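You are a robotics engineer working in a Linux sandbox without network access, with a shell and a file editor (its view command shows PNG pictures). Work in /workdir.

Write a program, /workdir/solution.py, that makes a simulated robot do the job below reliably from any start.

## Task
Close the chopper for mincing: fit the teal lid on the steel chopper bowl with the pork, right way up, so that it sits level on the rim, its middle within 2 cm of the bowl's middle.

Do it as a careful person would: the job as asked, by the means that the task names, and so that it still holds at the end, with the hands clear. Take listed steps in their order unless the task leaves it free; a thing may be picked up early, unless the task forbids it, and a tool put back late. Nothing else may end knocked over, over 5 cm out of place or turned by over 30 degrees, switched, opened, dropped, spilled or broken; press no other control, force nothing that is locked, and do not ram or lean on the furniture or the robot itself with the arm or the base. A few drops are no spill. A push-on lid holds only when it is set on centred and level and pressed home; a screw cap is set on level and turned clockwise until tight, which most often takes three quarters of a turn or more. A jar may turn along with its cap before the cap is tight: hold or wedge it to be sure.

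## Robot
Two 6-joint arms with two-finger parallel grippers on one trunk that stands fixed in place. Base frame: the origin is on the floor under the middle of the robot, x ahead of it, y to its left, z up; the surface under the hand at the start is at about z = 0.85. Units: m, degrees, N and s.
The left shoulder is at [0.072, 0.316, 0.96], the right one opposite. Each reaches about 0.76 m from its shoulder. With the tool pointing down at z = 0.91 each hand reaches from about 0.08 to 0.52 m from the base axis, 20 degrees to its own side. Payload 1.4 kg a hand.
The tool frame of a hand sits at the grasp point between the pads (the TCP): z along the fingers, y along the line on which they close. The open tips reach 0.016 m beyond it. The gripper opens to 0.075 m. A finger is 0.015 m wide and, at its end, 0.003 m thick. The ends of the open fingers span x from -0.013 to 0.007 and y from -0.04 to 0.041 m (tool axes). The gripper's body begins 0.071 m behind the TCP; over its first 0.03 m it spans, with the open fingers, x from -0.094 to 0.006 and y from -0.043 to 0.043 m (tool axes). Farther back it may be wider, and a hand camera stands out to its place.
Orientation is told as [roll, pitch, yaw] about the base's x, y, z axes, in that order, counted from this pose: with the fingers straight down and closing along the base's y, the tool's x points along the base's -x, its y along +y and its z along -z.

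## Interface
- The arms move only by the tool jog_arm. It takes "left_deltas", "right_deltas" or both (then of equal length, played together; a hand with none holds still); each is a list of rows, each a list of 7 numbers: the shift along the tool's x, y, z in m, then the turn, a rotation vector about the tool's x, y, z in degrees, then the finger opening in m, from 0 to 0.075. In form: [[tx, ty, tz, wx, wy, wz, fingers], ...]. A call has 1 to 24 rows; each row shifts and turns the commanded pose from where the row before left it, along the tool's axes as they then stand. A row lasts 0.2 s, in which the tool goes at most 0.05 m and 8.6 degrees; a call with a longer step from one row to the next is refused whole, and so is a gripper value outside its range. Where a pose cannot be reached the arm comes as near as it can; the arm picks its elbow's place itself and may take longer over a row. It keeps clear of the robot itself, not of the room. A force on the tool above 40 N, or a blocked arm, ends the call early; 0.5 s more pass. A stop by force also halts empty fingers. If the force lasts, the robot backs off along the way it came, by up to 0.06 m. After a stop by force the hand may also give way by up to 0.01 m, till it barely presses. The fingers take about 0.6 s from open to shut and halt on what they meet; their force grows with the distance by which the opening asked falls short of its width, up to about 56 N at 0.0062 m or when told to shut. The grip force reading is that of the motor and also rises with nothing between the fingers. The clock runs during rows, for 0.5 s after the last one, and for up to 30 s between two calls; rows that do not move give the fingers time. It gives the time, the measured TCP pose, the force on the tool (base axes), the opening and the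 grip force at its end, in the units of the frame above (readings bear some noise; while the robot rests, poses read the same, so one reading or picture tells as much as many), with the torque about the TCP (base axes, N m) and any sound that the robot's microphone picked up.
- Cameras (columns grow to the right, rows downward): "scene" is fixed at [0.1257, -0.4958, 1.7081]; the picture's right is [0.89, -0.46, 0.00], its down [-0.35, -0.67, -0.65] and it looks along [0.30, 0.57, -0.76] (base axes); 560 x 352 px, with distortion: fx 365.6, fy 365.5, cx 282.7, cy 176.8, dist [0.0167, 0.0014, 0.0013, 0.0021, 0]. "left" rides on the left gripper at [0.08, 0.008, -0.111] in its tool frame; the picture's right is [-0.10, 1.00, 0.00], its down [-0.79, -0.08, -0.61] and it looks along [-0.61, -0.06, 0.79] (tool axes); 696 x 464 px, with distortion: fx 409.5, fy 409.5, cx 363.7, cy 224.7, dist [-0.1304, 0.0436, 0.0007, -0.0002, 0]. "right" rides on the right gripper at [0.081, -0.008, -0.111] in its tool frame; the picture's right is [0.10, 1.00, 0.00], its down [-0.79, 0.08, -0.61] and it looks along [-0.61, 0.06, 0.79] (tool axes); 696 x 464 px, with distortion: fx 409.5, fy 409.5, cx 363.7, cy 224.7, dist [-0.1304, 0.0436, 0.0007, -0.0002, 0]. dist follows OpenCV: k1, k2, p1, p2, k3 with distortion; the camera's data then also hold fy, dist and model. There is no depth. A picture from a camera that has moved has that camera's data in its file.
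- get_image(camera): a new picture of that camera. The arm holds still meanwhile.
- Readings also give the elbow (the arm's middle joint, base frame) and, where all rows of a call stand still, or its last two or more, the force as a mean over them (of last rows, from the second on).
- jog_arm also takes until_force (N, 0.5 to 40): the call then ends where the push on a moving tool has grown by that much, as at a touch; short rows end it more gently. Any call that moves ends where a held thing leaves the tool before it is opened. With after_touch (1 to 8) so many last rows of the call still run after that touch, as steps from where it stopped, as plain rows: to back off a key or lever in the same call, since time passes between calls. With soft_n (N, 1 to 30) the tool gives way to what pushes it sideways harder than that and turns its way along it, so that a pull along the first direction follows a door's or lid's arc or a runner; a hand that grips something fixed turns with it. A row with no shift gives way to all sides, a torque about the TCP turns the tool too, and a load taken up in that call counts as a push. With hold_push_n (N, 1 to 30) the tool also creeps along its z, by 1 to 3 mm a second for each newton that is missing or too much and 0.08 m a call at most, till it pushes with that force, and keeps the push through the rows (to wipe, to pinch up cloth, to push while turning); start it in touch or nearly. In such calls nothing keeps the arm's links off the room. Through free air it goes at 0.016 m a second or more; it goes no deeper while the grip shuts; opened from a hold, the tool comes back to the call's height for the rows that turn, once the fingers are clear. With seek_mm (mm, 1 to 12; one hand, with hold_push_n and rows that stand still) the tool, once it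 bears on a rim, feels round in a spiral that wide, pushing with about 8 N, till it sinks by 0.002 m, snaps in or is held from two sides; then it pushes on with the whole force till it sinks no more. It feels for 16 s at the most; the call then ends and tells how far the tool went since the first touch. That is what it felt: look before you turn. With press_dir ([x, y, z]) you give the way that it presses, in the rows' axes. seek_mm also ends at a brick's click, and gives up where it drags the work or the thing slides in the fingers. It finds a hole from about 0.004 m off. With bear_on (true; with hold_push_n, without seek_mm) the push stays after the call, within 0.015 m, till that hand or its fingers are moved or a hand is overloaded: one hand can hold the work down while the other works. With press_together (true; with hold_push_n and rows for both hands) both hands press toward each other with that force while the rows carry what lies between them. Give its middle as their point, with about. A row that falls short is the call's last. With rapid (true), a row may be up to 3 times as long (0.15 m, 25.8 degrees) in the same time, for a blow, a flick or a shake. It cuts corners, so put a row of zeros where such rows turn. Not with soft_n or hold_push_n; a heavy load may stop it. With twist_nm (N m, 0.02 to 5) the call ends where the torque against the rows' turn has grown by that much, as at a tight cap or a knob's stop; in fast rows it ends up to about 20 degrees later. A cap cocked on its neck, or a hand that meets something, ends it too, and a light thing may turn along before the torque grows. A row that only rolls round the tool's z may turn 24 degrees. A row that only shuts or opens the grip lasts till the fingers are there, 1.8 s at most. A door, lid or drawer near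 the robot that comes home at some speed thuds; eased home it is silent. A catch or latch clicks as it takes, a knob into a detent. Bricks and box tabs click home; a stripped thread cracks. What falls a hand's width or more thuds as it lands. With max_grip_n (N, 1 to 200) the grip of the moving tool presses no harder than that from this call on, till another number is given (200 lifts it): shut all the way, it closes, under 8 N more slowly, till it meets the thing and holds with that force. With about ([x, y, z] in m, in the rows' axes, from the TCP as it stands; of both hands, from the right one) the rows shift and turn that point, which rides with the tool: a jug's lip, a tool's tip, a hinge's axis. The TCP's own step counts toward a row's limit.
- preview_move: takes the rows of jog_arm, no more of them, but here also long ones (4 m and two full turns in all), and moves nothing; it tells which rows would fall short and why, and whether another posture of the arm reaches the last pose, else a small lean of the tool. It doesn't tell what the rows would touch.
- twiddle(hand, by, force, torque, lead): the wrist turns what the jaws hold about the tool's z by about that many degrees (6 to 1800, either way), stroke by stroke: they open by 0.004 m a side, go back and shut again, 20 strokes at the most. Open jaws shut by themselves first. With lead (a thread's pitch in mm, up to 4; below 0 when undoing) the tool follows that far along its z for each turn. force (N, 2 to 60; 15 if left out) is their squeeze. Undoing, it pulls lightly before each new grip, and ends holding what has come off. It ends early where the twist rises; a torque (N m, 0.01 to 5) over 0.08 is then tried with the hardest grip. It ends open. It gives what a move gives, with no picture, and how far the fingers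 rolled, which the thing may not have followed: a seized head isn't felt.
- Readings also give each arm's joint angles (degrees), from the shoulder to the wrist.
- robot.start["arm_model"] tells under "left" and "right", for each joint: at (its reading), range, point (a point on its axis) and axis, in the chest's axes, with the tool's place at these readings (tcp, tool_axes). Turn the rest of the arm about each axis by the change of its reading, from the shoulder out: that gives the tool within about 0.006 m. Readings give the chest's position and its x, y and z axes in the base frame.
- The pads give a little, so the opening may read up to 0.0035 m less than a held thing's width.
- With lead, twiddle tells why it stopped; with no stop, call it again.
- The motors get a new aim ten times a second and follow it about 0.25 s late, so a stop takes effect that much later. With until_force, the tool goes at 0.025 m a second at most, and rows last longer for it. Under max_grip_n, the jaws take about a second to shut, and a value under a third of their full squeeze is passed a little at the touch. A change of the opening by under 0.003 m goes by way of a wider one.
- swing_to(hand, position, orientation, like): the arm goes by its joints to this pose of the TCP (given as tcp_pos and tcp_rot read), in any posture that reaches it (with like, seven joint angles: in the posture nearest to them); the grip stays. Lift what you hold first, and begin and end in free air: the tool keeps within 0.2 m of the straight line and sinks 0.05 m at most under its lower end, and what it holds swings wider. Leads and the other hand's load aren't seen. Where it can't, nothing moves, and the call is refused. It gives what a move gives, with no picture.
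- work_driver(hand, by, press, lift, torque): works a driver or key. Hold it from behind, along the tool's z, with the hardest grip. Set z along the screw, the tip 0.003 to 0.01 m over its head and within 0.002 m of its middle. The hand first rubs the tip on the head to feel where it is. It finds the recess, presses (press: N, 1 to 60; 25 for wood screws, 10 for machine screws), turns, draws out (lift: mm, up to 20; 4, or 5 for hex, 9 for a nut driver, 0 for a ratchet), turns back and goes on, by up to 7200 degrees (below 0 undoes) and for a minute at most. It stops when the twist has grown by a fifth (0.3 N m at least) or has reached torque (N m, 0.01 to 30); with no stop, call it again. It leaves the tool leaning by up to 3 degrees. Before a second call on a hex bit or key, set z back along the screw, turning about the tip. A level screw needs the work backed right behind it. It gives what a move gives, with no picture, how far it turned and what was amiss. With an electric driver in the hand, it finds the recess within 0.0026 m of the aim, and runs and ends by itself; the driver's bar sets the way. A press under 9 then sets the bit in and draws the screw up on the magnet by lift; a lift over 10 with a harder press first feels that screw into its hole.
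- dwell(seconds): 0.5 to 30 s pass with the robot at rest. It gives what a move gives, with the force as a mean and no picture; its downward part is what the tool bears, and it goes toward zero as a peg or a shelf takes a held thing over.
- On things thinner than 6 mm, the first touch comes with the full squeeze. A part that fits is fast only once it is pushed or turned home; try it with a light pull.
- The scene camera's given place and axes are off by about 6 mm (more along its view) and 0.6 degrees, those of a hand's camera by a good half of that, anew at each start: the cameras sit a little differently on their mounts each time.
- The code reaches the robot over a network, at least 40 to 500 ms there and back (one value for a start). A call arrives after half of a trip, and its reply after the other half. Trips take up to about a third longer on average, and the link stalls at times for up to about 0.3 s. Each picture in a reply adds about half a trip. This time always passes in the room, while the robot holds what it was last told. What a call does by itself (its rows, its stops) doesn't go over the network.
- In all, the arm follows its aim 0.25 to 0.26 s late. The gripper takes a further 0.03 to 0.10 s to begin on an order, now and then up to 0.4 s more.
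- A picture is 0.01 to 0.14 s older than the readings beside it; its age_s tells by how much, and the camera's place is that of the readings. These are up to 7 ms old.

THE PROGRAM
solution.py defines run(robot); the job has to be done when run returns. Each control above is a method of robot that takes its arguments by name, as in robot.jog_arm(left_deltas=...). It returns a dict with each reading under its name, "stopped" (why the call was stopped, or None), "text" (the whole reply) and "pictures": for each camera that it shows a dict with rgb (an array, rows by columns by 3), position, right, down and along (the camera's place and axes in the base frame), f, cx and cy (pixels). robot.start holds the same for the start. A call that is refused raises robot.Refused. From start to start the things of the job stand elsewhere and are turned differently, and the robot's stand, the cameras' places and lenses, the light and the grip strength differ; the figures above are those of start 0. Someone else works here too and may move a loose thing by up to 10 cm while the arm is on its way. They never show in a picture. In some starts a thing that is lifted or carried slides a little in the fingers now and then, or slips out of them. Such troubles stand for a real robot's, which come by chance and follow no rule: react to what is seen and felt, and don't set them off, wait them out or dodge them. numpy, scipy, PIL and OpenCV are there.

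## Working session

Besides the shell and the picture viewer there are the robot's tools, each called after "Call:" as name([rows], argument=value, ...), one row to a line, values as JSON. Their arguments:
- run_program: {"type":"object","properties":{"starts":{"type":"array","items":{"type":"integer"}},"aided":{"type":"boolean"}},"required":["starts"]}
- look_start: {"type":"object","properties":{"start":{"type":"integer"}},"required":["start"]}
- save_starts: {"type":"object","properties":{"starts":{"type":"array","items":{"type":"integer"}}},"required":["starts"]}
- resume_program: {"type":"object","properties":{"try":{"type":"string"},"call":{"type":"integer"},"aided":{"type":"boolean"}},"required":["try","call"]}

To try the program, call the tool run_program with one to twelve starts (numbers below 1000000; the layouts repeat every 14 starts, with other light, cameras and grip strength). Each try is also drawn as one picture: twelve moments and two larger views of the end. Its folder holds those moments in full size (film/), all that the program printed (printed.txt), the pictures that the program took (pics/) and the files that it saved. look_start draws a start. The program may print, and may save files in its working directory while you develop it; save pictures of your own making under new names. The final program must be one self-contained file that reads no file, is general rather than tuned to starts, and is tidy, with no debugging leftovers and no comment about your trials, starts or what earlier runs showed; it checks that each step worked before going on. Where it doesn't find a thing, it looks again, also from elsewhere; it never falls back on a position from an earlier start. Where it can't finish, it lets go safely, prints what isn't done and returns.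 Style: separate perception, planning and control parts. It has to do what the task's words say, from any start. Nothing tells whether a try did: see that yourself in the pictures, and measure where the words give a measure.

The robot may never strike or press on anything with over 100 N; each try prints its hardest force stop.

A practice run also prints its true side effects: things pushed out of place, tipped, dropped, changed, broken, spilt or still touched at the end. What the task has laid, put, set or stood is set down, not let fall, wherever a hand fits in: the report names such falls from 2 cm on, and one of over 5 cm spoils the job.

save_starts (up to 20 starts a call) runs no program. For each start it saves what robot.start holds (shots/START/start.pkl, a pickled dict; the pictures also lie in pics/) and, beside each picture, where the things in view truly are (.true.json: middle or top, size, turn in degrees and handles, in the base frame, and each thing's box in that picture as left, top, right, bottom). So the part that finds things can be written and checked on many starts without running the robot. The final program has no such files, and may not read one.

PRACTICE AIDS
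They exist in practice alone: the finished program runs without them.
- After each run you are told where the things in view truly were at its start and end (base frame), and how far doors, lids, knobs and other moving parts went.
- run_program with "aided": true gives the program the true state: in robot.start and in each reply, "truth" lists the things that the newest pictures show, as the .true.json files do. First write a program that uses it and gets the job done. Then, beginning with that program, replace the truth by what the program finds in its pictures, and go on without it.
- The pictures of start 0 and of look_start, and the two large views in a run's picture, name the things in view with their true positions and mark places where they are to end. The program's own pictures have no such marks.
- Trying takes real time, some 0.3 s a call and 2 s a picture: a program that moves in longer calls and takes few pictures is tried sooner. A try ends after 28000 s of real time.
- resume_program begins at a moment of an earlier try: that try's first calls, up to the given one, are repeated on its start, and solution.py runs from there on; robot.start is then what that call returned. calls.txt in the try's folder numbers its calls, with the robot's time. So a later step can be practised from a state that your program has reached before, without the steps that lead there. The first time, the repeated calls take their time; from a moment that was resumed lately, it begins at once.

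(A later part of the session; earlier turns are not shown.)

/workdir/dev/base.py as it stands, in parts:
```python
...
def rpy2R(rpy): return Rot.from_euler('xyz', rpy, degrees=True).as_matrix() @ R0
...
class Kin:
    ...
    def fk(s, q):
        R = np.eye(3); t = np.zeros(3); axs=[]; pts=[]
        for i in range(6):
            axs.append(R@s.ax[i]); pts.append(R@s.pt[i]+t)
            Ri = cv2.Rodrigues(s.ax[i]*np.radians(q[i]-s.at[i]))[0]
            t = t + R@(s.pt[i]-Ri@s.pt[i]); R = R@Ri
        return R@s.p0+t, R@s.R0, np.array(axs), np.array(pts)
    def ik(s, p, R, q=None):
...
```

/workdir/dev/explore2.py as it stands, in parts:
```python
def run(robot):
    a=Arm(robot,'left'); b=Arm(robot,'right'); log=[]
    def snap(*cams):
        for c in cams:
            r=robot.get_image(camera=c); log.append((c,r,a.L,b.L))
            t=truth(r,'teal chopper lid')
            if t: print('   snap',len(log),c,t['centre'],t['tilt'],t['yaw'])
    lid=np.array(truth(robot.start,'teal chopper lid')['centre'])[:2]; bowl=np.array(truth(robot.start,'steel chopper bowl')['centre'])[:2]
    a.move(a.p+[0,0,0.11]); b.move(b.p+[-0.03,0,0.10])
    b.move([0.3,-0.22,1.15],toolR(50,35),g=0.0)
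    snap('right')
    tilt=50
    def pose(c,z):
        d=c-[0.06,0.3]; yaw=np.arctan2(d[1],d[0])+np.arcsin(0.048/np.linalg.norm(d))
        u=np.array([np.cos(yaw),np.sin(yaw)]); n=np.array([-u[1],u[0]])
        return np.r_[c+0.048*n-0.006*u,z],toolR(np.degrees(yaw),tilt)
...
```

```bash
cd /workdir/dev; cat > t2.py <<'EOF'
from base import *
np.set_printoptions(precision=2,suppress=True,linewidth=200)
img=np.full((2*420,6*260,3),255,np.uint8)
for r,s in enumerate((0,5)):
    log,am,cp=pickle.load(open(f'../runs/004_start{s}/log.pkl','rb'))
    k=Kin({'arm_model':am,'chest position':cp},'left')
    QC=[];QM=[];QR=[];E=[]
    for p,R,L in log:
        qr=np.array(L['left_joint angles'])[k.idx]
        QC.append(k.ik(p,R,qr)[0]); QM.append(k.ik(np.array(L['left_tcp_pos']),rpy2R(L['left_tcp_rot']),qr)[0]); QR.append(qr)
        E.append(k.fk(qr)[0]-L['left_tcp_pos'])
    QC,QM,QR,E=map(np.array,(QC,QM,QR,E))
    print('fk err',E.mean(0)*1000,E.std(0)*1000,'qm-qr',(QM-QR).mean(0),(QM-QR).std(0))
    e=QC-QR; d=np.diff(QR,axis=0)
    for a,b in((4,59),(63,118)):
      print('q',QR[a])
      for j in range(6):
        ee=e[a:b,j]; dd=d[a-1:b-1,j]
        print(s,j,'up',ee[dd>0.25].mean().round(2),ee[dd>0.25].std().round(2),'down',ee[dd<-0.25].mean().round(2),ee[dd<-0.25].std().round(2),'stuck',(abs(dd)<0.05).sum(),ee.min().round(2),ee.max().round(2))
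        for x,y in zip(dd,ee): cv2.circle(img,(int(j*260+130+x*50),int(r*420+210-y*120)),3,(255,0,0) if a==4 else (0,0,255),-1)
        cv2.line(img,(j*260,r*420+210),(j*260+250,r*420+210),(0,0,0));cv2.line(img,(j*260+130,r*420+90),(j*260+130,r*420+330),(0,0,0))
    print(np.c_[e[2:6],d[1:5]])
cv2.imwrite('../v/m.png',img)
EOF
python3 t2.py
```

```text
fk err [ 0.02  0.21 -0.1 ] [0.19 0.26 0.38] qm-qr [ 0.03  0.   -0.04  0.04  0.02  0.02] [0.03 0.05 0.07 0.07 0.07 0.04]
q [22.3 14.3 84.9 25.9 88.1 -1.3]
0 0 up 0.18 0.09 down -0.27 0.09 stuck 12 -0.47 0.36
0 1 up 0.61 0.11 down -0.6 0.17 stuck 24 -0.89 0.83
0 2 up 0.0 0.17 down -0.59 0.33 stuck 19 -1.2 0.54
0 3 up 0.41 0.28 down -0.22 0.25 stuck 11 -0.55 1.03
0 4 up 0.09 0.18 down -0.22 0.17 stuck 6 -0.57 0.49
0 5 up 0.32 0.12 down -0.17 0.1 stuck 11 -0.35 0.49
q [ -6.4  12.6 107.1   5.   90.8   0.3]
0 0 up 0.19 0.1 down -0.25 0.12 stuck 12 -0.4 0.34
0 1 up 0.62 0.09 down -0.58 0.11 stuck 24 -0.8 0.86
0 2 up 0.16 0.18 down -0.63 0.2 stuck 19 -1.02 0.48
0 3 up 0.44 0.25 down -0.12 0.24 stuck 12 -0.61 0.99
0 4 up 0.17 0.16 down -0.21 0.12 stuck 11 -0.43 0.54
0 5 up 0.37 0.15 down -0.17 0.11 stuck 10 -0.49 0.53
[[  0.24   0.57  -0.31  -0.74  -0.22  -0.21  28.7   19.7  -11.3  -33.4    1.3    4.3 ]
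 [  0.24   0.57  -0.31  -0.34  -0.12  -0.11   0.     0.     0.    -0.4   -0.1   -0.1 ]
 [  0.24   0.57  -0.31  -0.34  -0.12  -0.11   0.     0.     0.     0.     0.     0.  ]
 [  0.34   0.65  -0.01  -0.41   0.49   0.19   0.1    0.5    0.    -1.1    0.2    0.1 ]]
fk err [0.08 0.   0.01] [0.18 0.27 0.35] qm-qr [-0.   -0.02  0.02 -0.01 -0.01 -0.  ] [0.04 0.04 0.06 0.07 0.06 0.04]
q [22.4 14.3 84.9 26.4 88.2 -0.8]
5 0 up 0.28 0.12 down -0.13 0.11 stuck 12 -0.3 0.44
5 1 up 0.52 0.14 down -0.69 0.23 stuck 26 -1.04 0.72
5 2 up 0.2 0.29 down -0.66 0.37 stuck 25 -1.33 0.61
5 3 up 0.22 0.31 down -0.13 0.24 stuck 13 -0.88 0.68
5 4 up 0.24 0.16 down -0.14 0.16 stuck 10 -0.35 0.6
5 5 up 0.25 0.15 down -0.23 0.12 stuck 10 -0.63 0.47
q [ -6.5  13.  107.    4.4  90.8   0.2]
5 0 up 0.19 0.12 down -0.15 0.08 stuck 11 -0.31 0.39
5 1 up 0.43 0.07 down -0.72 0.09 stuck 31 -0.87 0.66
5 2 up 0.45 0.25 down -0.39 0.21 stuck 23 -0.7 0.86
5 3 up 0.15 0.31 down -0.38 0.22 stuck 13 -0.95 0.79
5 4 up 0.14 0.14 down -0.24 0.19 stuck 12 -0.69 0.42
5 5 up 0.34 0.14 down -0.21 0.11 stuck 12 -0.44 0.56
[[  0.12   0.55  -0.24  -0.88  -0.33  -0.63  28.3   19.2  -10.6  -33.6    1.     4.3 ]
 [  0.12   0.55  -0.24  -0.88  -0.23  -0.63   0.     0.     0.     0.    -0.1    0.  ]
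 [  0.12   0.55  -0.24  -0.88  -0.23  -0.63   0.     0.     0.     0.     0.     0.  ]
 [  0.22   0.72  -0.03  -0.16   0.18  -0.03   0.1    0.4    0.1   -1.9    0.4   -0.2 ]]
```

View /workdir/v/m.png

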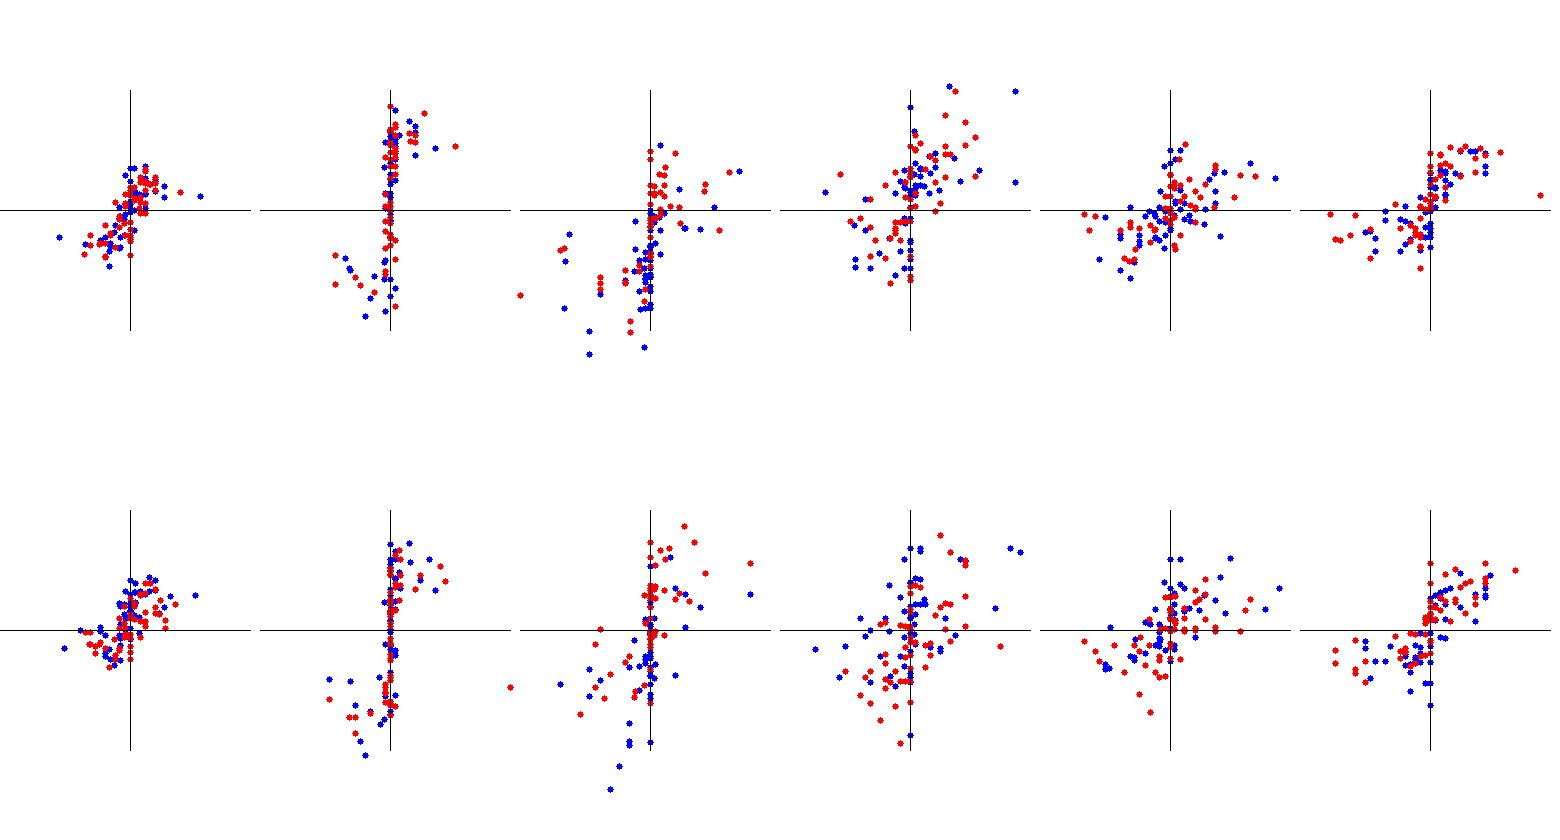

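```bash
cd /workdir/dev; cat > geo.py <<'EOF'
from base import *
class Cam:
    def __init__(s,p):
        s.rgb=p['rgb']; s.pos=np.array(p['position'],float)
        s.A=Rot.from_matrix(np.array([p['right'],p['down'],p['along']],float)).as_matrix()
        s.f=np.array([p['f'],p.get('fy',p['f'])]); s.c=np.array([p['cx'],p['cy']]); s.d=np.array(p['dist'],float)
    def proj(s,P):
        q=(P-s.pos)@s.A.T; x=q[...,0]/q[...,2]; y=q[...,1]/q[...,2]; r2=x*x+y*y; k1,k2,p1,p2,k3=s.d
        g=1+r2*(k1+r2*(k2+r2*k3))
        return np.stack([x*g+2*p1*x*y+p2*(r2+2*x*x),y*g+p1*(r2+2*y*y)+2*p2*x*y],-1)*s.f+s.c
    def ray(s,uv):
        K=np.array([[s.f[0],0,s.c[0]],[0,s.f[1],s.c[1]],[0,0,1]])
        n=cv2.undistortPointsIter(np.array(uv,float).reshape(-1,1,2),K,s.d,None,None,(3,50,1e-9))[:,0]
        return np.c_[n,np.ones(len(n))]@s.A
def loadpic(path):
    p=json.load(open(path+'.json')); p['rgb']=cv2.imread(path+'.png')[...,::-1].copy(); return p
def circ(r,z,n=360):
    a=np.linspace(0,2*np.pi,n,endpoint=False); return np.c_[r*np.cos(a),r*np.sin(a),np.full(n,z)]
def crop(cam,box,S,pts=(),rot=True):
    x0,y0,x1,y1=box
    im=cv2.resize(cam.rgb[y0:y1,x0:x1,::-1],None,fx=S,fy=S,interpolation=cv2.INTER_CUBIC)
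    for uv,col in pts:
        for u,v in uv:
            if abs(u)<2000 and abs(v)<2000: cv2.circle(im,(int(((u-x0+.5)*S-.5)*16),int(((v-y0+.5)*S-.5)*16)),18,col,-1,cv2.LINE_AA,4)
    return im[::-1,::-1].copy() if rot else im
EOF
python3 - <<'EOF'
import sys; sys.path.insert(0,'/workdir/dev')
from geo import *
log=pickle.load(open('/workdir/runs/003_start0/log.pkl','rb'))
c=Cam(log[1][1]['pictures']['left'])
a=crop(c,(200,60,560,300),3.5)
c=Cam(loadpic('/workdir/runs/002_start0/pics/028_left'))
b=crop(c,(160,10,580,230),3)
cv2.imwrite('/workdir/v/m.png',np.vstack([a,b]))
print(log[1][1]['truth'][0] if isinstance(log[1][1]['truth'],list) else log[1][1]['truth'].keys())
EOF
```

```text
{'name': 'teal chopper lid', 'centre': [0.564, 0.332, 0.871], 'size': [0.251, 0.218, 0.042], 'yaw': -90.0, 'tilt': 0, 'foot_top_z': [0.85, 0.892]}
```

View /workdir/v/m.png

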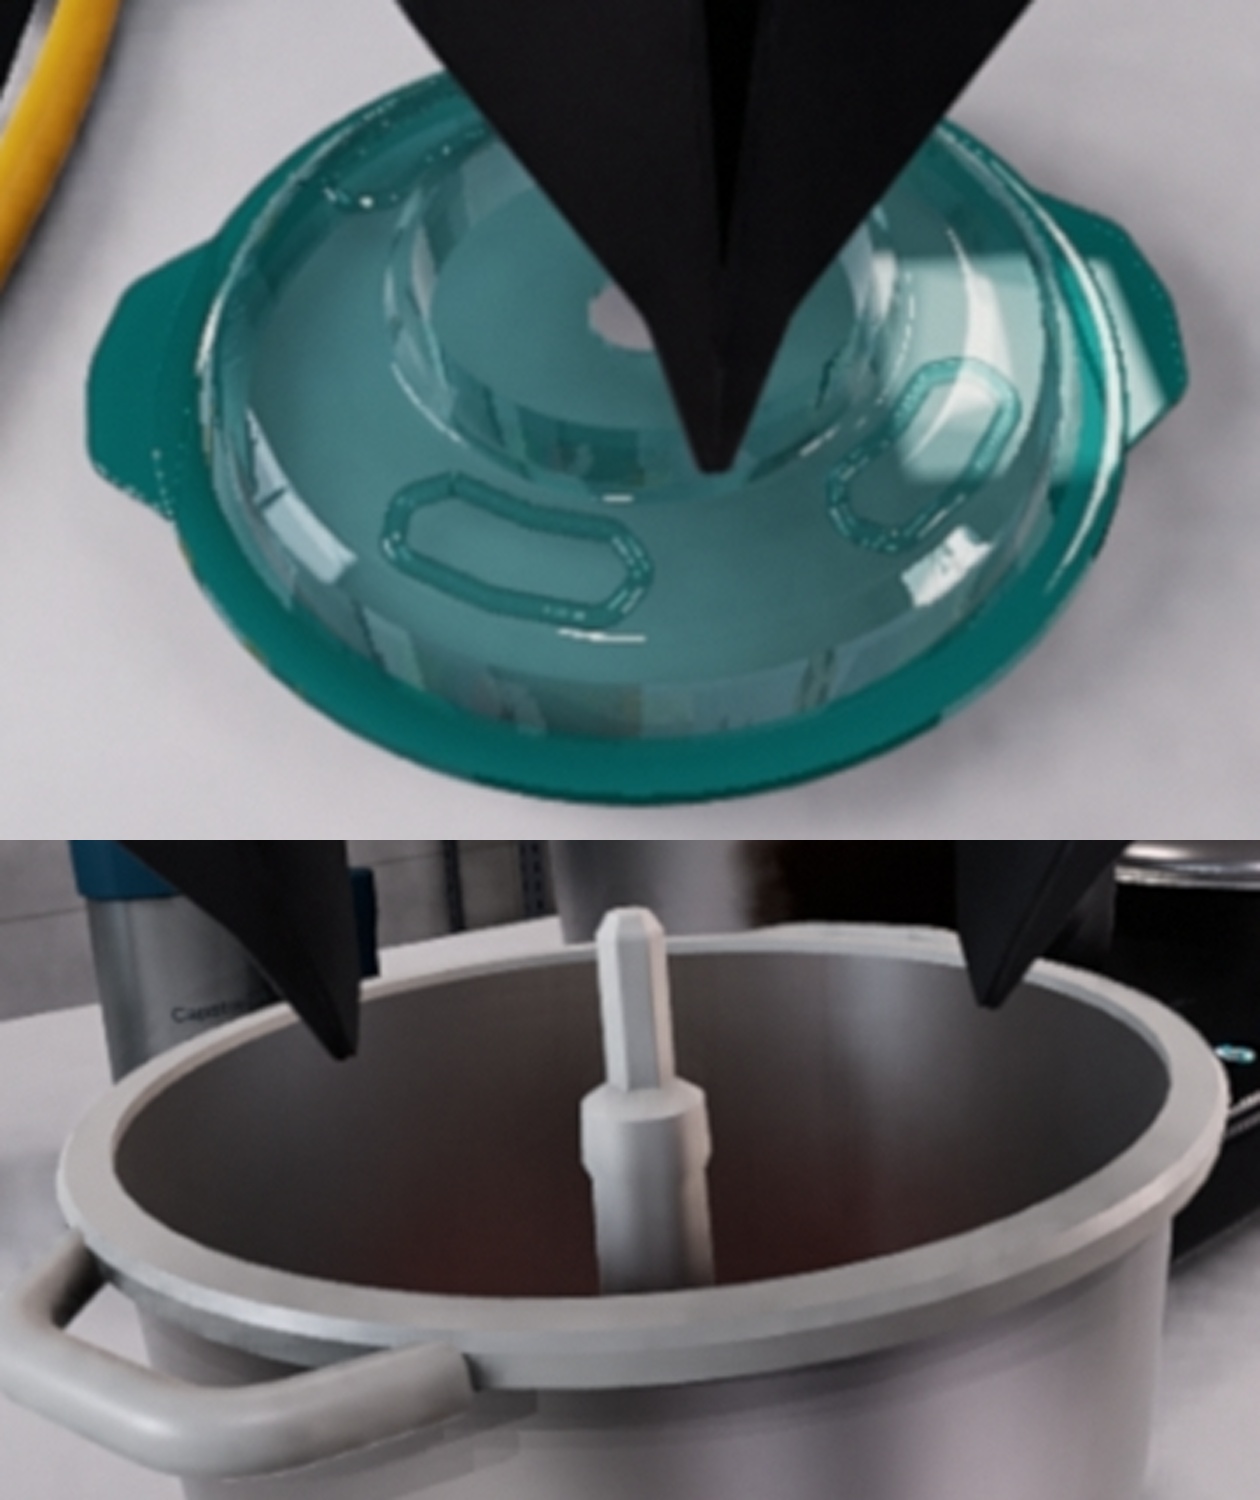

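```bash
cd /workdir/dev; cat > fit0.py <<'EOF'
from geo import *
from scipy.optimize import least_squares
def ring(r,z,n=64): return circ(r,z,n)
def lid_parts(g):
    tab=[(0.1085,-g['ta']),(g['tr'],-g['tb']),(g['tr'],-g['tb']/2),(g['tr'],0),(g['tr'],g['tb']/2),(g['tr'],g['tb']),(0.1085,g['ta'])]
    tabs=[np.array([[s*r*np.cos(np.radians(a)),r*np.sin(np.radians(a)),z] for r,a in tab for z in (g['tz0'],g['tz1'])]) for s in (1,-1)]
    return [np.vstack([ring(g['sr'],0),ring(g['sr']+0.001,0.008)]),
            np.vstack([ring(g['fr'],g['fz0']),ring(g['fr'],g['fz1']),ring(0.097,g['fz2'])]),
            np.vstack([ring(g['d0'],0.013),ring(g['d1r'],g['d1z']),ring(0.080,g['d2z']),ring(0.052,g['d3z'])]),
            np.vstack([ring(g['c0'],0.031),ring(g['c1'],g['cz'])])]+tabs
def outline(parts,R,t,cam,spacing=4.0):
    hulls=[]
    for P in parts:
        q=(P@R.T+t-cam.pos)@cam.A.T; n=(q[:,:2]/np.maximum(q[:,2:],0.01)*cam.f)
        i=cv2.convexHull(n.astype(np.float32),returnPoints=False)[:,0]
        e=np.roll(n[i],-1,0)-n[i]; L=np.linalg.norm(e,axis=1); N=np.c_[e[:,1],-e[:,0]]/np.maximum(L,1e-9)[:,None]
        hulls.append((i,n[i],L,N))
    out=[]
    for k,(i,n,L,N) in enumerate(hulls):
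        c=np.r_[0,np.cumsum(L)]; s=np.arange(0,c[-1],spacing); j=np.searchsorted(c,s,'right')-1; f=((s-c[j])/L[j])[:,None]
        uv=n[j]*(1-f)+np.roll(n,-1,0)[j]*f; keep=np.linalg.norm(uv/cam.f,axis=1)<1.3
        for m,(_,n2,_,N2) in enumerate(hulls):
            if m!=k: keep&=(uv@N2.T-(n2*N2).sum(1)).max(1)>0.3
        out.append(np.c_[np.full(len(j),k),i[j],np.roll(i,-1)[j],f,N[j]][keep])
    return np.vstack(out)
def points(parts,o):
    off=np.r_[0,np.cumsum([len(p) for p in parts])]; A=np.vstack(parts); k=off[o[:,0].astype(int)]
    return A[k+o[:,1].astype(int)]*(1-o[:,3:4])+A[k+o[:,2].astype(int)]*o[:,3:4]
def teal(rgb):
    r,g,b=np.moveaxis(rgb.astype(np.float32),-1,0); return (g+b)/2-r-0.5*np.abs(g-b)
def search(img,uv,N,rad):
    s=np.arange(-rad-2,rad+2.01,0.5); T=np.c_[-N[:,1],N[:,0]]
    prof=0
    for d in (-1,0,1):
        g=(uv+d*T)[:,None]+s[None,:,None]*N[:,None]
        prof=prof+cv2.remap(img,g[...,0].astype(np.float32),g[...,1].astype(np.float32),cv2.INTER_LINEAR,borderMode=cv2.BORDER_REPLICATE)/3
    ins,outs=prof[:,:-6],prof[:,6:]
    return s[3:-3],ins,outs,prof
def teal_edges(img,uv,N,rad):
    s,ins,outs,prof=search(img,uv,N,rad)
    resp=ins-outs-0.7*np.maximum(outs-8,0)
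    k=resp.argmax(1); ii=np.arange(len(k)); mid=(ins[ii,k]+outs[ii,k])/2
    w=prof[ii[:,None],k[:,None]+np.arange(7)]
    frac=np.clip((w-outs[ii,k][:,None])/np.maximum(ins[ii,k]-outs[ii,k],1e-3)[:,None],0,1)
    off=s[k]+(frac[:,1:-1].sum(1)+0.5-3)*0.5
    h,w_=img.shape; ok=(uv[:,0]>2)&(uv[:,0]<w_-3)&(uv[:,1]>2)&(uv[:,1]<h-3)
    return off,np.clip((resp[ii,k]-8)/25,0,1)*ok
def fit(parts,R,t,cam,rads=(25,15,10,6,4,3,2,2)):
    img=teal(cam.rgb)
    for rad in rads:
        o=outline(parts,R,t,cam); P=points(parts,o); N=o[:,4:6]; uv=cam.proj(P@R.T+t)
        off,w=teal_edges(img,uv,N,rad); tgt=uv+off[:,None]*N
        def res(x): return np.r_[w*((cam.proj(P@(Rot.from_rotvec(x[3:]).as_matrix()@R).T+t+x[:3])-tgt)*N).sum(1),x[:3]*20,x[3:]*5]
        x=least_squares(res,np.zeros(6),loss='cauchy',f_scale=max(rad/5,0.4),x_scale=[.01]*3+[.1]*3).x
        R=Rot.from_rotvec(x[3:]).as_matrix()@R; t=t+x[:3]
    return R,t,o,tgt,w
G=dict(ta=21,tb=11,tr=0.1255,tz0=0.009,tz1=0.012,sr=0.090,fr=0.109,fz0=0.008,fz1=0.011,fz2=0.013,d0=0.096,d1r=0.092,d1z=0.024,d2z=0.029,d3z=0.032,c0=0.052,c1=0.050,cz=0.042)
Rz=lambda a: Rot.from_euler('z',a,degrees=True).as_matrix()
EOF
cat > t3.py <<'EOF'
from fit0 import *
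np.set_printoptions(precision=4,suppress=True,linewidth=200)
log=pickle.load(open('/workdir/runs/003_start0/log.pkl','rb'))
V=[(Cam(loadpic(f'/workdir/runs/002_start0/pics/{n}_left')),[.564,.332,.85],-90) for n in ('007','009','012','014','016')]
V+=[(Cam(loadpic(f'/workdir/runs/002_start0/pics/020_left')),[.573,.331,.85],-91)]
V+=[(Cam(log[i][1]['pictures']['left']),[.564,.332,.85],-90) for i in (1,2,3,4)]
g=dict(G); poses=[(Rz(y),np.array(t)) for c,t,y in V]
keys=[k for k in g if k not in ('fr','cz')]
for it in range(4):
    parts=lid_parts(g); obs=[]
    for i,(c,t,y) in enumerate(V):
        R,t2,o,tgt,w=fit(parts,*poses[i],c,**({} if it==0 else dict(rads=(5,3,3)))); poses[i]=(R,t2); obs.append((o,tgt,w))
    sc=np.array([1 if k in('ta','tb') else 1e-3 for k in keys])
    def res(x):
        gg=dict(g); gg.update({k:g[k]+v for k,v in zip(keys,x[:len(keys)]*sc)}); pp=lid_parts(gg); r=[]
        for i,(c,_,_) in enumerate(V):
            y=x[len(keys)+6*i:][:6]; o,tgt,w=obs[i]; R,t=poses[i]
            r.append(w*((c.proj(points(pp,o)@(Rot.from_rotvec(y[3:]*0.01).as_matrix()@R).T+t+y[:3]*1e-3)-tgt)*o[:,4:6]).sum(1))
        return np.concatenate(r+[x*0.1])
    s=least_squares(res,np.zeros(len(keys)+6*len(V)),loss='cauchy',f_scale=0.5,max_nfev=15); x=s.x
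    g.update({k:g[k]+v for k,v in zip(keys,x[:len(keys)]*sc)})
    for i in range(len(V)):
        y=x[len(keys)+6*i:][:6]; poses[i]=(Rot.from_rotvec(y[3:]*0.01).as_matrix()@poses[i][0],poses[i][1]+y[:3]*1e-3)
    print(s.cost,{k:round(float(v),4) for k,v in g.items()})
ims=[]
for (c,t,y),(R,t2) in zip(V,poses):
    print((t2-t)*1000,np.degrees(Rot.from_matrix(R@Rz(y).T).as_rotvec()))
    parts=lid_parts(g); o=outline(parts,R,t2,c,6); ims.append(crop(c,(0,0,696,330),1,[(c.proj(points(parts,o)@R.T+t2),(0,0,255))]))
cv2.imwrite('../v/m.png',np.vstack([np.hstack(ims[i:i+2]) for i in (2,4,6,8)]))
pickle.dump((V,poses,g),open('cal.pkl','wb'))
EOF
time python3 t3.py
```

```text
103.43089920696487 {'ta': 22.3066, 'tb': 11.3035, 'tr': 0.1235, 'tz0': 0.0095, 'tz1': 0.013, 'sr': 0.0924, 'fr': 0.109, 'fz0': 0.0093, 'fz1': 0.0129, 'fz2': 0.013, 'd0': 0.098, 'd1r': 0.0914, 'd1z': 0.0264, 'd2z': 0.032, 'd3z': 0.0339, 'c0': 0.054, 'c1': 0.0517, 'cz': 0.042}
120.54797941692186 {'ta': 22.3387, 'tb': 11.2998, 'tr': 0.1233, 'tz0': 0.0095, 'tz1': 0.0132, 'sr': 0.0945, 'fr': 0.109, 'fz0': 0.0098, 'fz1': 0.0135, 'fz2': 0.013, 'd0': 0.0995, 'd1r': 0.0916, 'd1z': 0.027, 'd2z': 0.0331, 'd3z': 0.0346, 'c0': 0.0563, 'c1': 0.0526, 'cz': 0.042}
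112.42323993128288 {'ta': 22.3578, 'tb': 11.3704, 'tr': 0.1233, 'tz0': 0.0095, 'tz1': 0.0132, 'sr': 0.0945, 'fr': 0.109, 'fz0': 0.0097, 'fz1': 0.0139, 'fz2': 0.013, 'd0': 0.1005, 'd1r': 0.0894, 'd1z': 0.0288, 'd2z': 0.0331, 'd3z': 0.0342, 'c0': 0.0564, 'c1': 0.0528, 'cz': 0.042}
112.99793357116512 {'ta': 22.3006, 'tb': 11.3274, 'tr': 0.1233, 'tz0': 0.0095, 'tz1': 0.0133, 'sr': 0.0944, 'fr': 0.109, 'fz0': 0.0099, 'fz1': 0.0137, 'fz2': 0.013, 'd0': 0.1004, 'd1r': 0.0894, 'd1z': 0.0289, 'd2z': 0.0331, 'd3z': 0.0349, 'c0': 0.056, 'c1': 0.0528, 'cz': 0.042}
[-3.8365  1.802  -1.4965] [ 1.93    0.6    -0.5914]
[-3.0197 -0.8133 -1.6495] [ 1.5262  0.2778 -0.3362]
[-1.0052  0.7426 -0.5763] [ 1.4573 -0.4425  0.5563]
[-0.3428  2.3405 -0.0799] [ 1.3445 -0.2208  1.062 ]
[0.2432 2.0732 0.0268] [ 1.1023 -0.5107  1.0454]
[ 0.7064 -0.6088 -0.3552] [ 1.099  -0.2901  0.9421]
[-1.5301  2.1174 -1.9456] [ 1.7329  0.0969 -0.3481]
[-12.9844  23.5089   1.5861] [ -5.5317  -0.8419 -31.0246]
[ 2.0752  0.5258 -1.4071] [ 1.5489 -0.4767  2.2359]
[ 1.103  -0.0877 -2.0344] [ 1.3333 -0.6152  0.8568]
real	0m8.493s
user	0m14.053s
sys	0m0.190s
```

View /workdir/v/m.png

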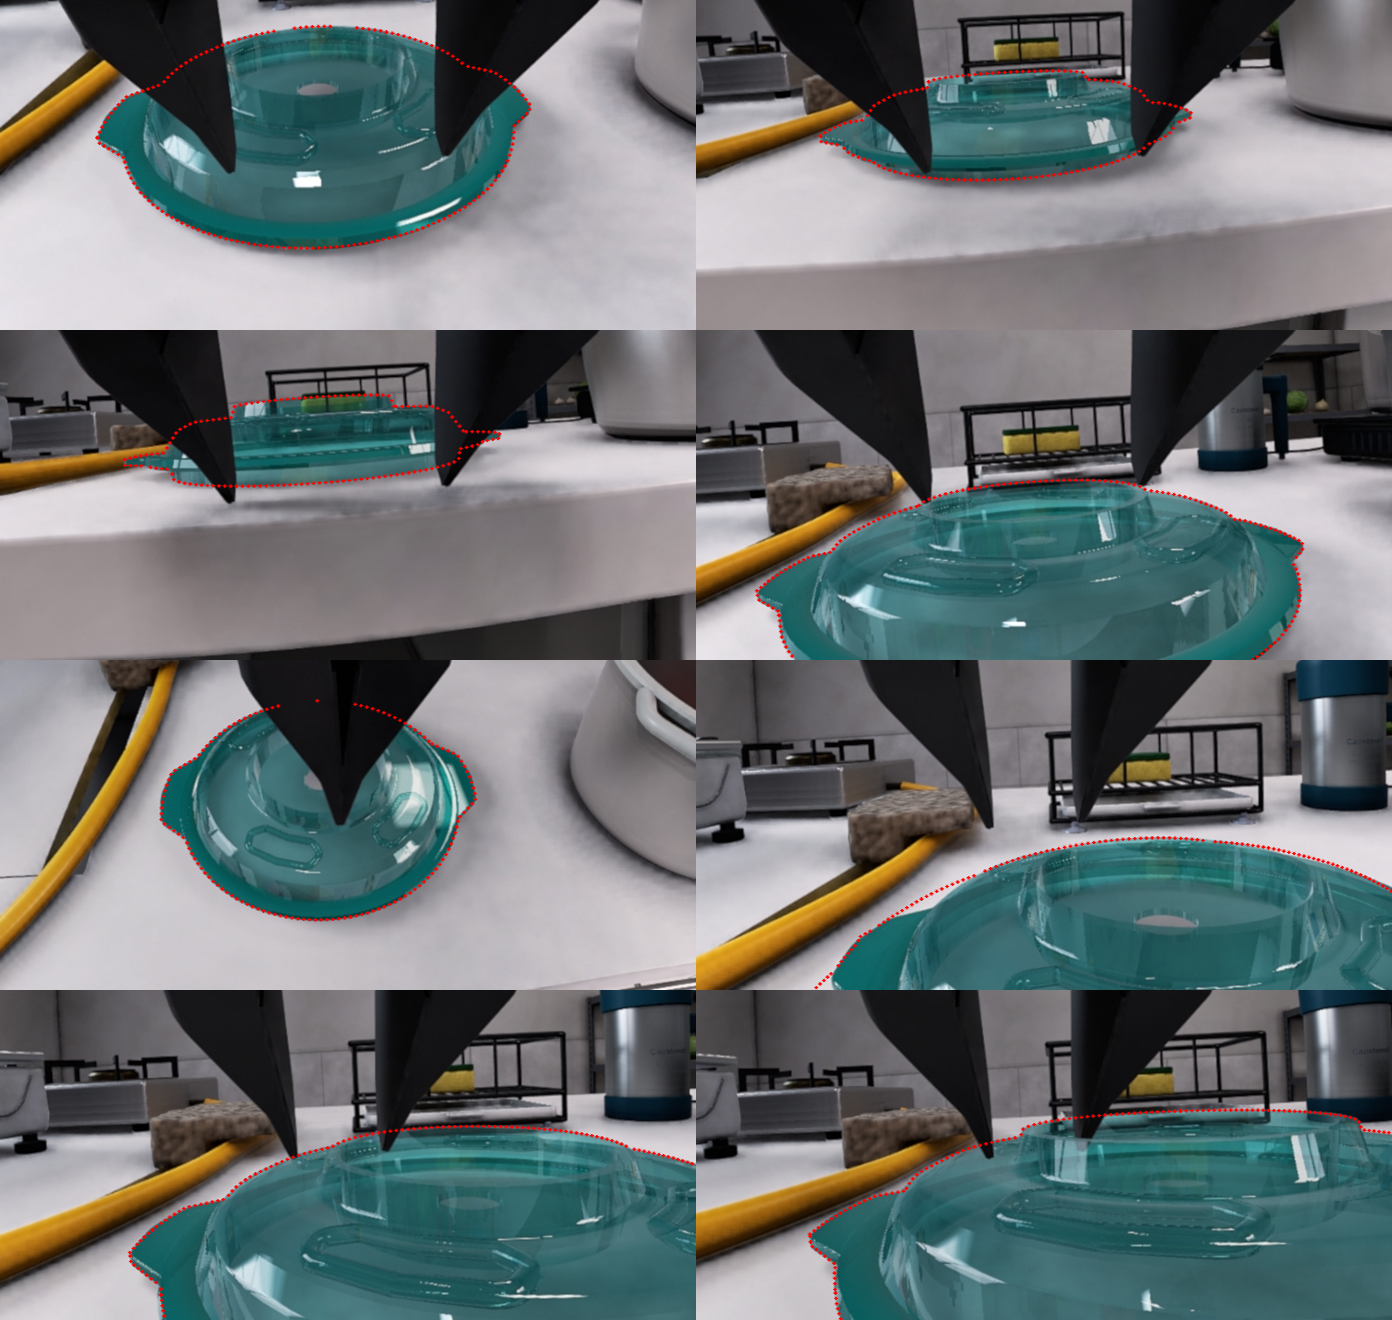

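```bash
mkdir -p /workdir/src; cd /workdir/src; cat > 0_head.py <<'EOF'
"""Close the chopper: fit the teal lid on the steel bowl.

The left hand pinches the wall of the lid's collar and carries the lid over the
bowl. The right hand's camera sees lid and bowl in one picture; their measured
offset steers the lid's hole over the spindle and its flange onto the rim.
"""
from dataclasses import dataclass
from itertools import product

import cv2
import numpy as np
from scipy.optimize import least_squares
from scipy.spatial.transform import Rotation


# ============================================================================
# Geometry (metres and degrees, base frame)
# ============================================================================

UP = np.array([0.0, 0.0, 1.0])
TOOL_DOWN = np.diag([-1.0, 1.0, -1.0])

COUNTER_Z = 0.85
RIM_HEIGHT = 0.130      # bowl: its rim above the counter
SPINDLE_RISE = 0.028    # bowl: the spindle's tip above the rim
SKIRT_DEPTH = 0.009     # lid: the flange's underside above the skirt's lower edge
DOME_HEIGHT = 0.033     # lid: the dome at the collar's foot
LID_HEIGHT = 0.042
COLLAR_RADIUS = 0.050   # lid: the middle of the collar's wall
LID_RADIUS = 0.109


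def turn(vector):
    """Rotation matrix of a rotation vector."""
    return cv2.Rodrigues(np.radians(np.asarray(vector, float)))[0]


def turn_vector(matrix):
    return Rotation.from_matrix(matrix).as_rotvec(degrees=True)


def turn_onto(a, b):
    """The shortest rotation that takes direction a to direction b."""
    axis = np.cross(a, b)
    size = np.linalg.norm(axis)
    return turn(axis / max(size, 1e-12) * np.degrees(np.arctan2(size, np.dot(a, b))))


def heading(degrees):
    return np.array([np.cos(np.radians(degrees)), np.sin(np.radians(degrees)), 0.0])


def bearing(vector):
    return np.degrees(np.arctan2(vector[1], vector[0]))


@dataclass
class Pose:
    """A frame: its origin and its axes (columns)."""
    pos: np.ndarray
    rot: np.ndarray

    def __matmul__(self, other):
        return Pose(self.pos + self.rot @ other.pos, self.rot @ other.rot)

    def inverse(self):
        return Pose(-self.rot.T @ self.pos, self.rot.T)

    def apply(self, points):
        return points @ self.rot.T + self.pos

    def shifted(self, shift):
        return Pose(self.pos + shift, self.rot)

    def toward(self, other, part):
        swing = turn_vector(other.rot @ self.rot.T)
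        return Pose(self.pos + part * (other.pos - self.pos), turn(part * swing) @ self.rot)

    def gap(self, other):
        """Distance and angle to another pose."""
        return (np.linalg.norm(other.pos - self.pos),
                np.linalg.norm(turn_vector(other.rot @ self.rot.T)))

    @property
    def axis(self):
        return self.rot[:, 2]

    @property
    def tilt(self):
        return np.degrees(np.arccos(np.clip(self.rot[2, 2], -1, 1)))


def upright(position, yaw=0.0):
    return Pose(np.array(position, float), turn([0, 0, yaw]))


def tool_axes(yaw, lean):
    """Axes of a tool that points down, leant forward by `lean` toward `yaw`."""
    return turn([0, 0, yaw]) @ turn([0, -lean, 0]) @ TOOL_DOWN


EOF
cat > 2_kin.py <<'EOF'
# ============================================================================
# Planning
# ============================================================================

class Kinematics:
    """One arm's six moving joints, from the robot's own arm model."""
    JOINTS = [0, 1, 3, 4, 5, 6]
    LIMIT_MARGIN = np.array([3.0, 3.0, 18.0, 2.5, 3.0, 3.0])

    def __init__(self, start, side):
        model = start["arm_model"][side]
        chest = np.array(start["chest position"])
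        self.home = np.array(model["at"])[self.JOINTS]
        limits = np.array(model["range"])[self.JOINTS]
        self.low, self.high = limits[:, 0] + self.LIMIT_MARGIN, limits[:, 1] - 2.5
        self.points = np.array(model["point"])[self.JOINTS] + chest
        axes = np.array(model["axis"])[self.JOINTS]
        self.axes = axes / np.linalg.norm(axes, axis=1, keepdims=True)
        self.tool = Pose(np.array(model["tcp"]) + chest,
                         Rotation.from_matrix(np.array(model["tool_axes"]).T).as_matrix())
        self.shoulder = self.points[0]

    def _chain(self, joints):
        frame, axes, points = upright(np.zeros(3)), [], []
        for axis, point, angle in zip(self.axes, self.points, joints - self.home):
            axes.append(frame.rot @ axis)
            points.append(frame.apply(point))
            rot = turn(axis * angle)
            frame = frame @ Pose(point - rot @ point, rot)
        return frame @ self.tool, np.array(axes), np.array(points)

    def forward(self, joints):
        return self._chain(joints)[0]

    def solve(self, pose, seed=None):
        """Joint angles for a tool pose, or None where it is out of reach."""
        joints = np.array(self.home if seed is None else seed)
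        for _ in range(40):
            tool, axes, points = self._chain(joints)
            error = np.r_[pose.pos - tool.pos, 0.3 * cv2.Rodrigues(pose.rot @ tool.rot.T)[0].ravel()]
            if np.linalg.norm(error) < 2e-5:
                return joints
            jacobian = np.c_[np.cross(axes, tool.pos - points), 0.3 * axes].T
            step = np.degrees(jacobian.T @ np.linalg.solve(jacobian @ jacobian.T + 2e-5 * np.eye(6), error))
            joints = np.clip(joints + step * min(1.0, 20 / np.abs(step).max()), self.low, self.high)
        return None


EOF
cat > 4_arm.py <<'EOF'
# ============================================================================
# Control
# ============================================================================

class Trouble(Exception):
    """A step did not work out."""


class Arm:
    """Moves one arm to poses as read, making up for the friction in its joints.

    A joint rests a little short of its command, on the side that it came from.
    `slack` follows that difference, and each move asks for it in advance.
    """
    FRICTION = np.array([0.20, 0.58, 0.38, 0.25, 0.16, 0.22])
    ROW_TURN = 6.0

    def __init__(self, robot, side):
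        self.robot, self.side = robot, side
        self.kin = Kinematics(robot.start, side)
        self.slack = np.zeros(6)
        self.opening = 0.075
        self._read(robot.start)

    def _read(self, reply):
        def reading(name):
            return np.array(reply[f"{self.side}_{name}"], float)
        axes = Rotation.from_euler("xyz", reading("tcp_rot"), degrees=True).as_matrix() @ TOOL_DOWN
        self.pose = Pose(reading("tcp_pos"), axes)
        self.width = float(reading("grip_width"))
        self.force = reading("ft_force")
        coarse = reading("joint angles")[Kinematics.JOINTS]
        fine = self.kin.solve(self.pose, coarse)
        self.joints = coarse if fine is None else fine

    def _play(self, path, rest=1, **options):
        """Runs the rows that lead along a list of poses; tells whether all of them ran."""
        rows = []
        for here, there in zip(path, path[1:]):
            step = here.inverse() @ there
            rows.append([*step.pos.tolist(), *turn_vector(step.rot).tolist(), self.opening])
        rows += [[0.0] * 6 + [self.opening]] * rest
        for first in range(0, len(rows), 24):
            reply = self.robot.jog_arm(**{f"{self.side}_deltas": rows[first:first + 24]}, **options)
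            self._read(reply)
            if reply["stopped"] or f"{self.side} hand out of reach" in reply["text"]:
                return False
        return True

    def _path(self, first, last, stride):
        """Poses between two postures: a straight line if in reach, else by the joints."""
        start, end = self.kin.forward(first), self.kin.forward(last)
        distance, angle = start.gap(end)
        count = int(np.ceil(max(distance / stride, angle / self.ROW_TURN, 1)))
        line, joints = [start.toward(end, k / count) for k in range(count + 1)], first
        for pose in line[1:-1]:
            joints = self.kin.solve(pose, joints)
            if joints is None:
                return [self.kin.forward(q) for q in np.linspace(first, last, 2 * count + 1)]
        return line

    def move(self, pose, stride=0.03, **options):
        """One move toward a pose; tells whether it ran to its end."""
        goal = self.kin.solve(pose, self.joints)
        if goal is None:
            raise Trouble(f"the {self.side} hand cannot reach {np.round(pose.pos, 3)}")
        way = goal - self.joints
        command = goal + np.where(np.abs(way) > 0.06, np.sign(way) * self.FRICTION, self.slack)
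        done = self._play(self._path(self.joints + self.slack, command, stride), **options)
        self.slack = np.clip(command - self.joints, -self.FRICTION, self.FRICTION) * done
        return done

    def go(self, pose, stride=0.03, within=0.006, tries=3):
        """Moves through free air till the tool is read within a distance of the pose."""
        for _ in range(tries):
            if not self.move(pose, stride):
                raise Trouble(f"the {self.side} arm was stopped on its way")
            distance, angle = self.pose.gap(pose)
            if distance < within and angle < 400 * within:
                return

    def set_fingers(self, opening):
        self.opening = opening
        self._play([], rest=3)


EOF
cat > ../dev/explore4.py <<'EOF'
import pickle
def truth(L,name):
    for t in L.get('truth') or []:
        if t['name']==name: return t
def view_pose(arm,mount,target,yaw,elev,dist,sight):
    ray=heading(yaw)*np.cos(np.radians(elev))-UP*np.sin(np.radians(elev))
    d=mount.rot@np.r_[sight,1.0]; d/=np.linalg.norm(d)
    x=least_squares(lambda x: tool_axes(*x)@d-ray,[yaw,30]).x
    R=tool_axes(*x); return Pose(target-dist*ray-R@mount.pos,R)
def run(robot):
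    a=Arm(robot,'left'); b=Arm(robot,'right'); log=[]
    p=robot.start['pictures']['right']; mb=b.pose.inverse()@Pose(p['position'],Rotation.from_matrix(np.array([p['right'],p['down'],p['along']]).T).as_matrix())
    p=robot.start['pictures']['left']; ma=a.pose.inverse()@Pose(p['position'],Rotation.from_matrix(np.array([p['right'],p['down'],p['along']]).T).as_matrix())
    T={}
    def snap(tag,*cams):
        for c in cams:
            r=robot.get_image(camera=c); log.append((c,r,tag,(a.pose.pos,a.pose.rot),a.width))
            for n in ('teal chopper lid','steel chopper bowl'):
                if truth(r,n): T[n[-3:]]=truth(r,n)
        t=T['lid']; print('   snap',len(log),tag,t['centre'],t['tilt'],t['yaw'],T['owl']['centre'],a.width)
    def rep(tag,P): print(tag,np.round((a.pose.pos-P.pos)*1000,1),np.round(turn_vector(a.pose.rot@P.rot.T),1),a.force)
    snap('start','scene')
    lid=np.r_[T['lid']['centre'][:2],0.85]; bowl=np.r_[T['owl']['centre'][:2],0.98]
    a.go(a.pose.shifted(0.1*UP)); b.go(b.pose.shifted(0.1*UP))
    b.opening=0.0; a.opening=0.0
    P=view_pose(b,mb,bowl,55,32,0.36,[0.37,-0.26]); print(P.pos,b.kin.solve(P))
    b.go(P); snap('bowl','right','scene')
    lean=55
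    def pose(c):
        d=(c-a.kin.shoulder)[:2]; yaw=bearing(d)+np.degrees(np.arcsin(0.05/np.linalg.norm(d)))
        return Pose(c+0.05*heading(yaw+90)-0.007*heading(yaw)+UP*(0.033+0.015),tool_axes(yaw,lean)),yaw
    P=view_pose(a,ma,lid,bearing(lid-a.kin.shoulder),35,0.35,[0,-0.28]); print(P.pos,a.kin.solve(P))
    a.go(P); snap('look','left','scene')
    lid=np.r_[T['lid']['centre'][:2],0.85]
    G,yaw=pose(lid); a.opening=0.024
    a.go(G.shifted(0.05*UP-0.02*heading(yaw)))
    P=G.shifted(0.02*UP); a.go(P,0.01,0.001); rep('hover',P); snap('hover','left','scene')
    lid=np.r_[T['lid']['centre'][:2],0.85];G,yaw=pose(lid)
    for h in (0.012,0.006,0.003,0,-0.003,-0.006,-0.009):
        P=G.shifted(h*UP); a.move(P,0.004); rep(f'down {h}',P)
        if a.pose.pos[2]-P.pos[2]>0.0035: break
    snap('down','left')
    a.move(a.pose.shifted(0.0005*UP)); print(a.pose.pos,a.force)
    a.set_fingers(0.0); snap('shut','left')
    a.go(a.pose.shifted(0.03*UP),0.01); snap('lift','left')
    P=G.shifted((0.98+0.028+0.015-0.85)*UP); a.go(P,0.02); snap('high','left','right')
    bowl=np.r_[T['owl']['centre'][:2],0.98]
    P,yaw=pose(bowl+UP*(0.028+0.015)); a.go(P,0.02,0.002); snap('over','left','right','scene')
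    for h in (0.030,0.022,0.022,0.014,0.007,0.0,-0.002):
        e=np.r_[bowl[:2],0.98-0.009+0.021+h]-T['lid']['centre']
        P=Pose(a.pose.pos+e,P.rot); a.go(P,0.005,0.001,2); rep(f'h {h}',P); snap(f'h{h}','right',*(['scene','left'] if h in (0.014,0.0) else []))
    a.set_fingers(0.02); snap('open','right','left')
    a.go(a.pose.shifted(0.04*UP),0.01); a.go(Pose(np.array([0.33,0.33,1.08]),tool_axes(0,40))); snap('end','right','scene')
    pickle.dump(log,open('log.pkl','wb'))
EOF
cd ..; cat src/0_head.py src/2_kin.py src/4_arm.py dev/explore4.py > solution.py
```

```text
(no output)
```

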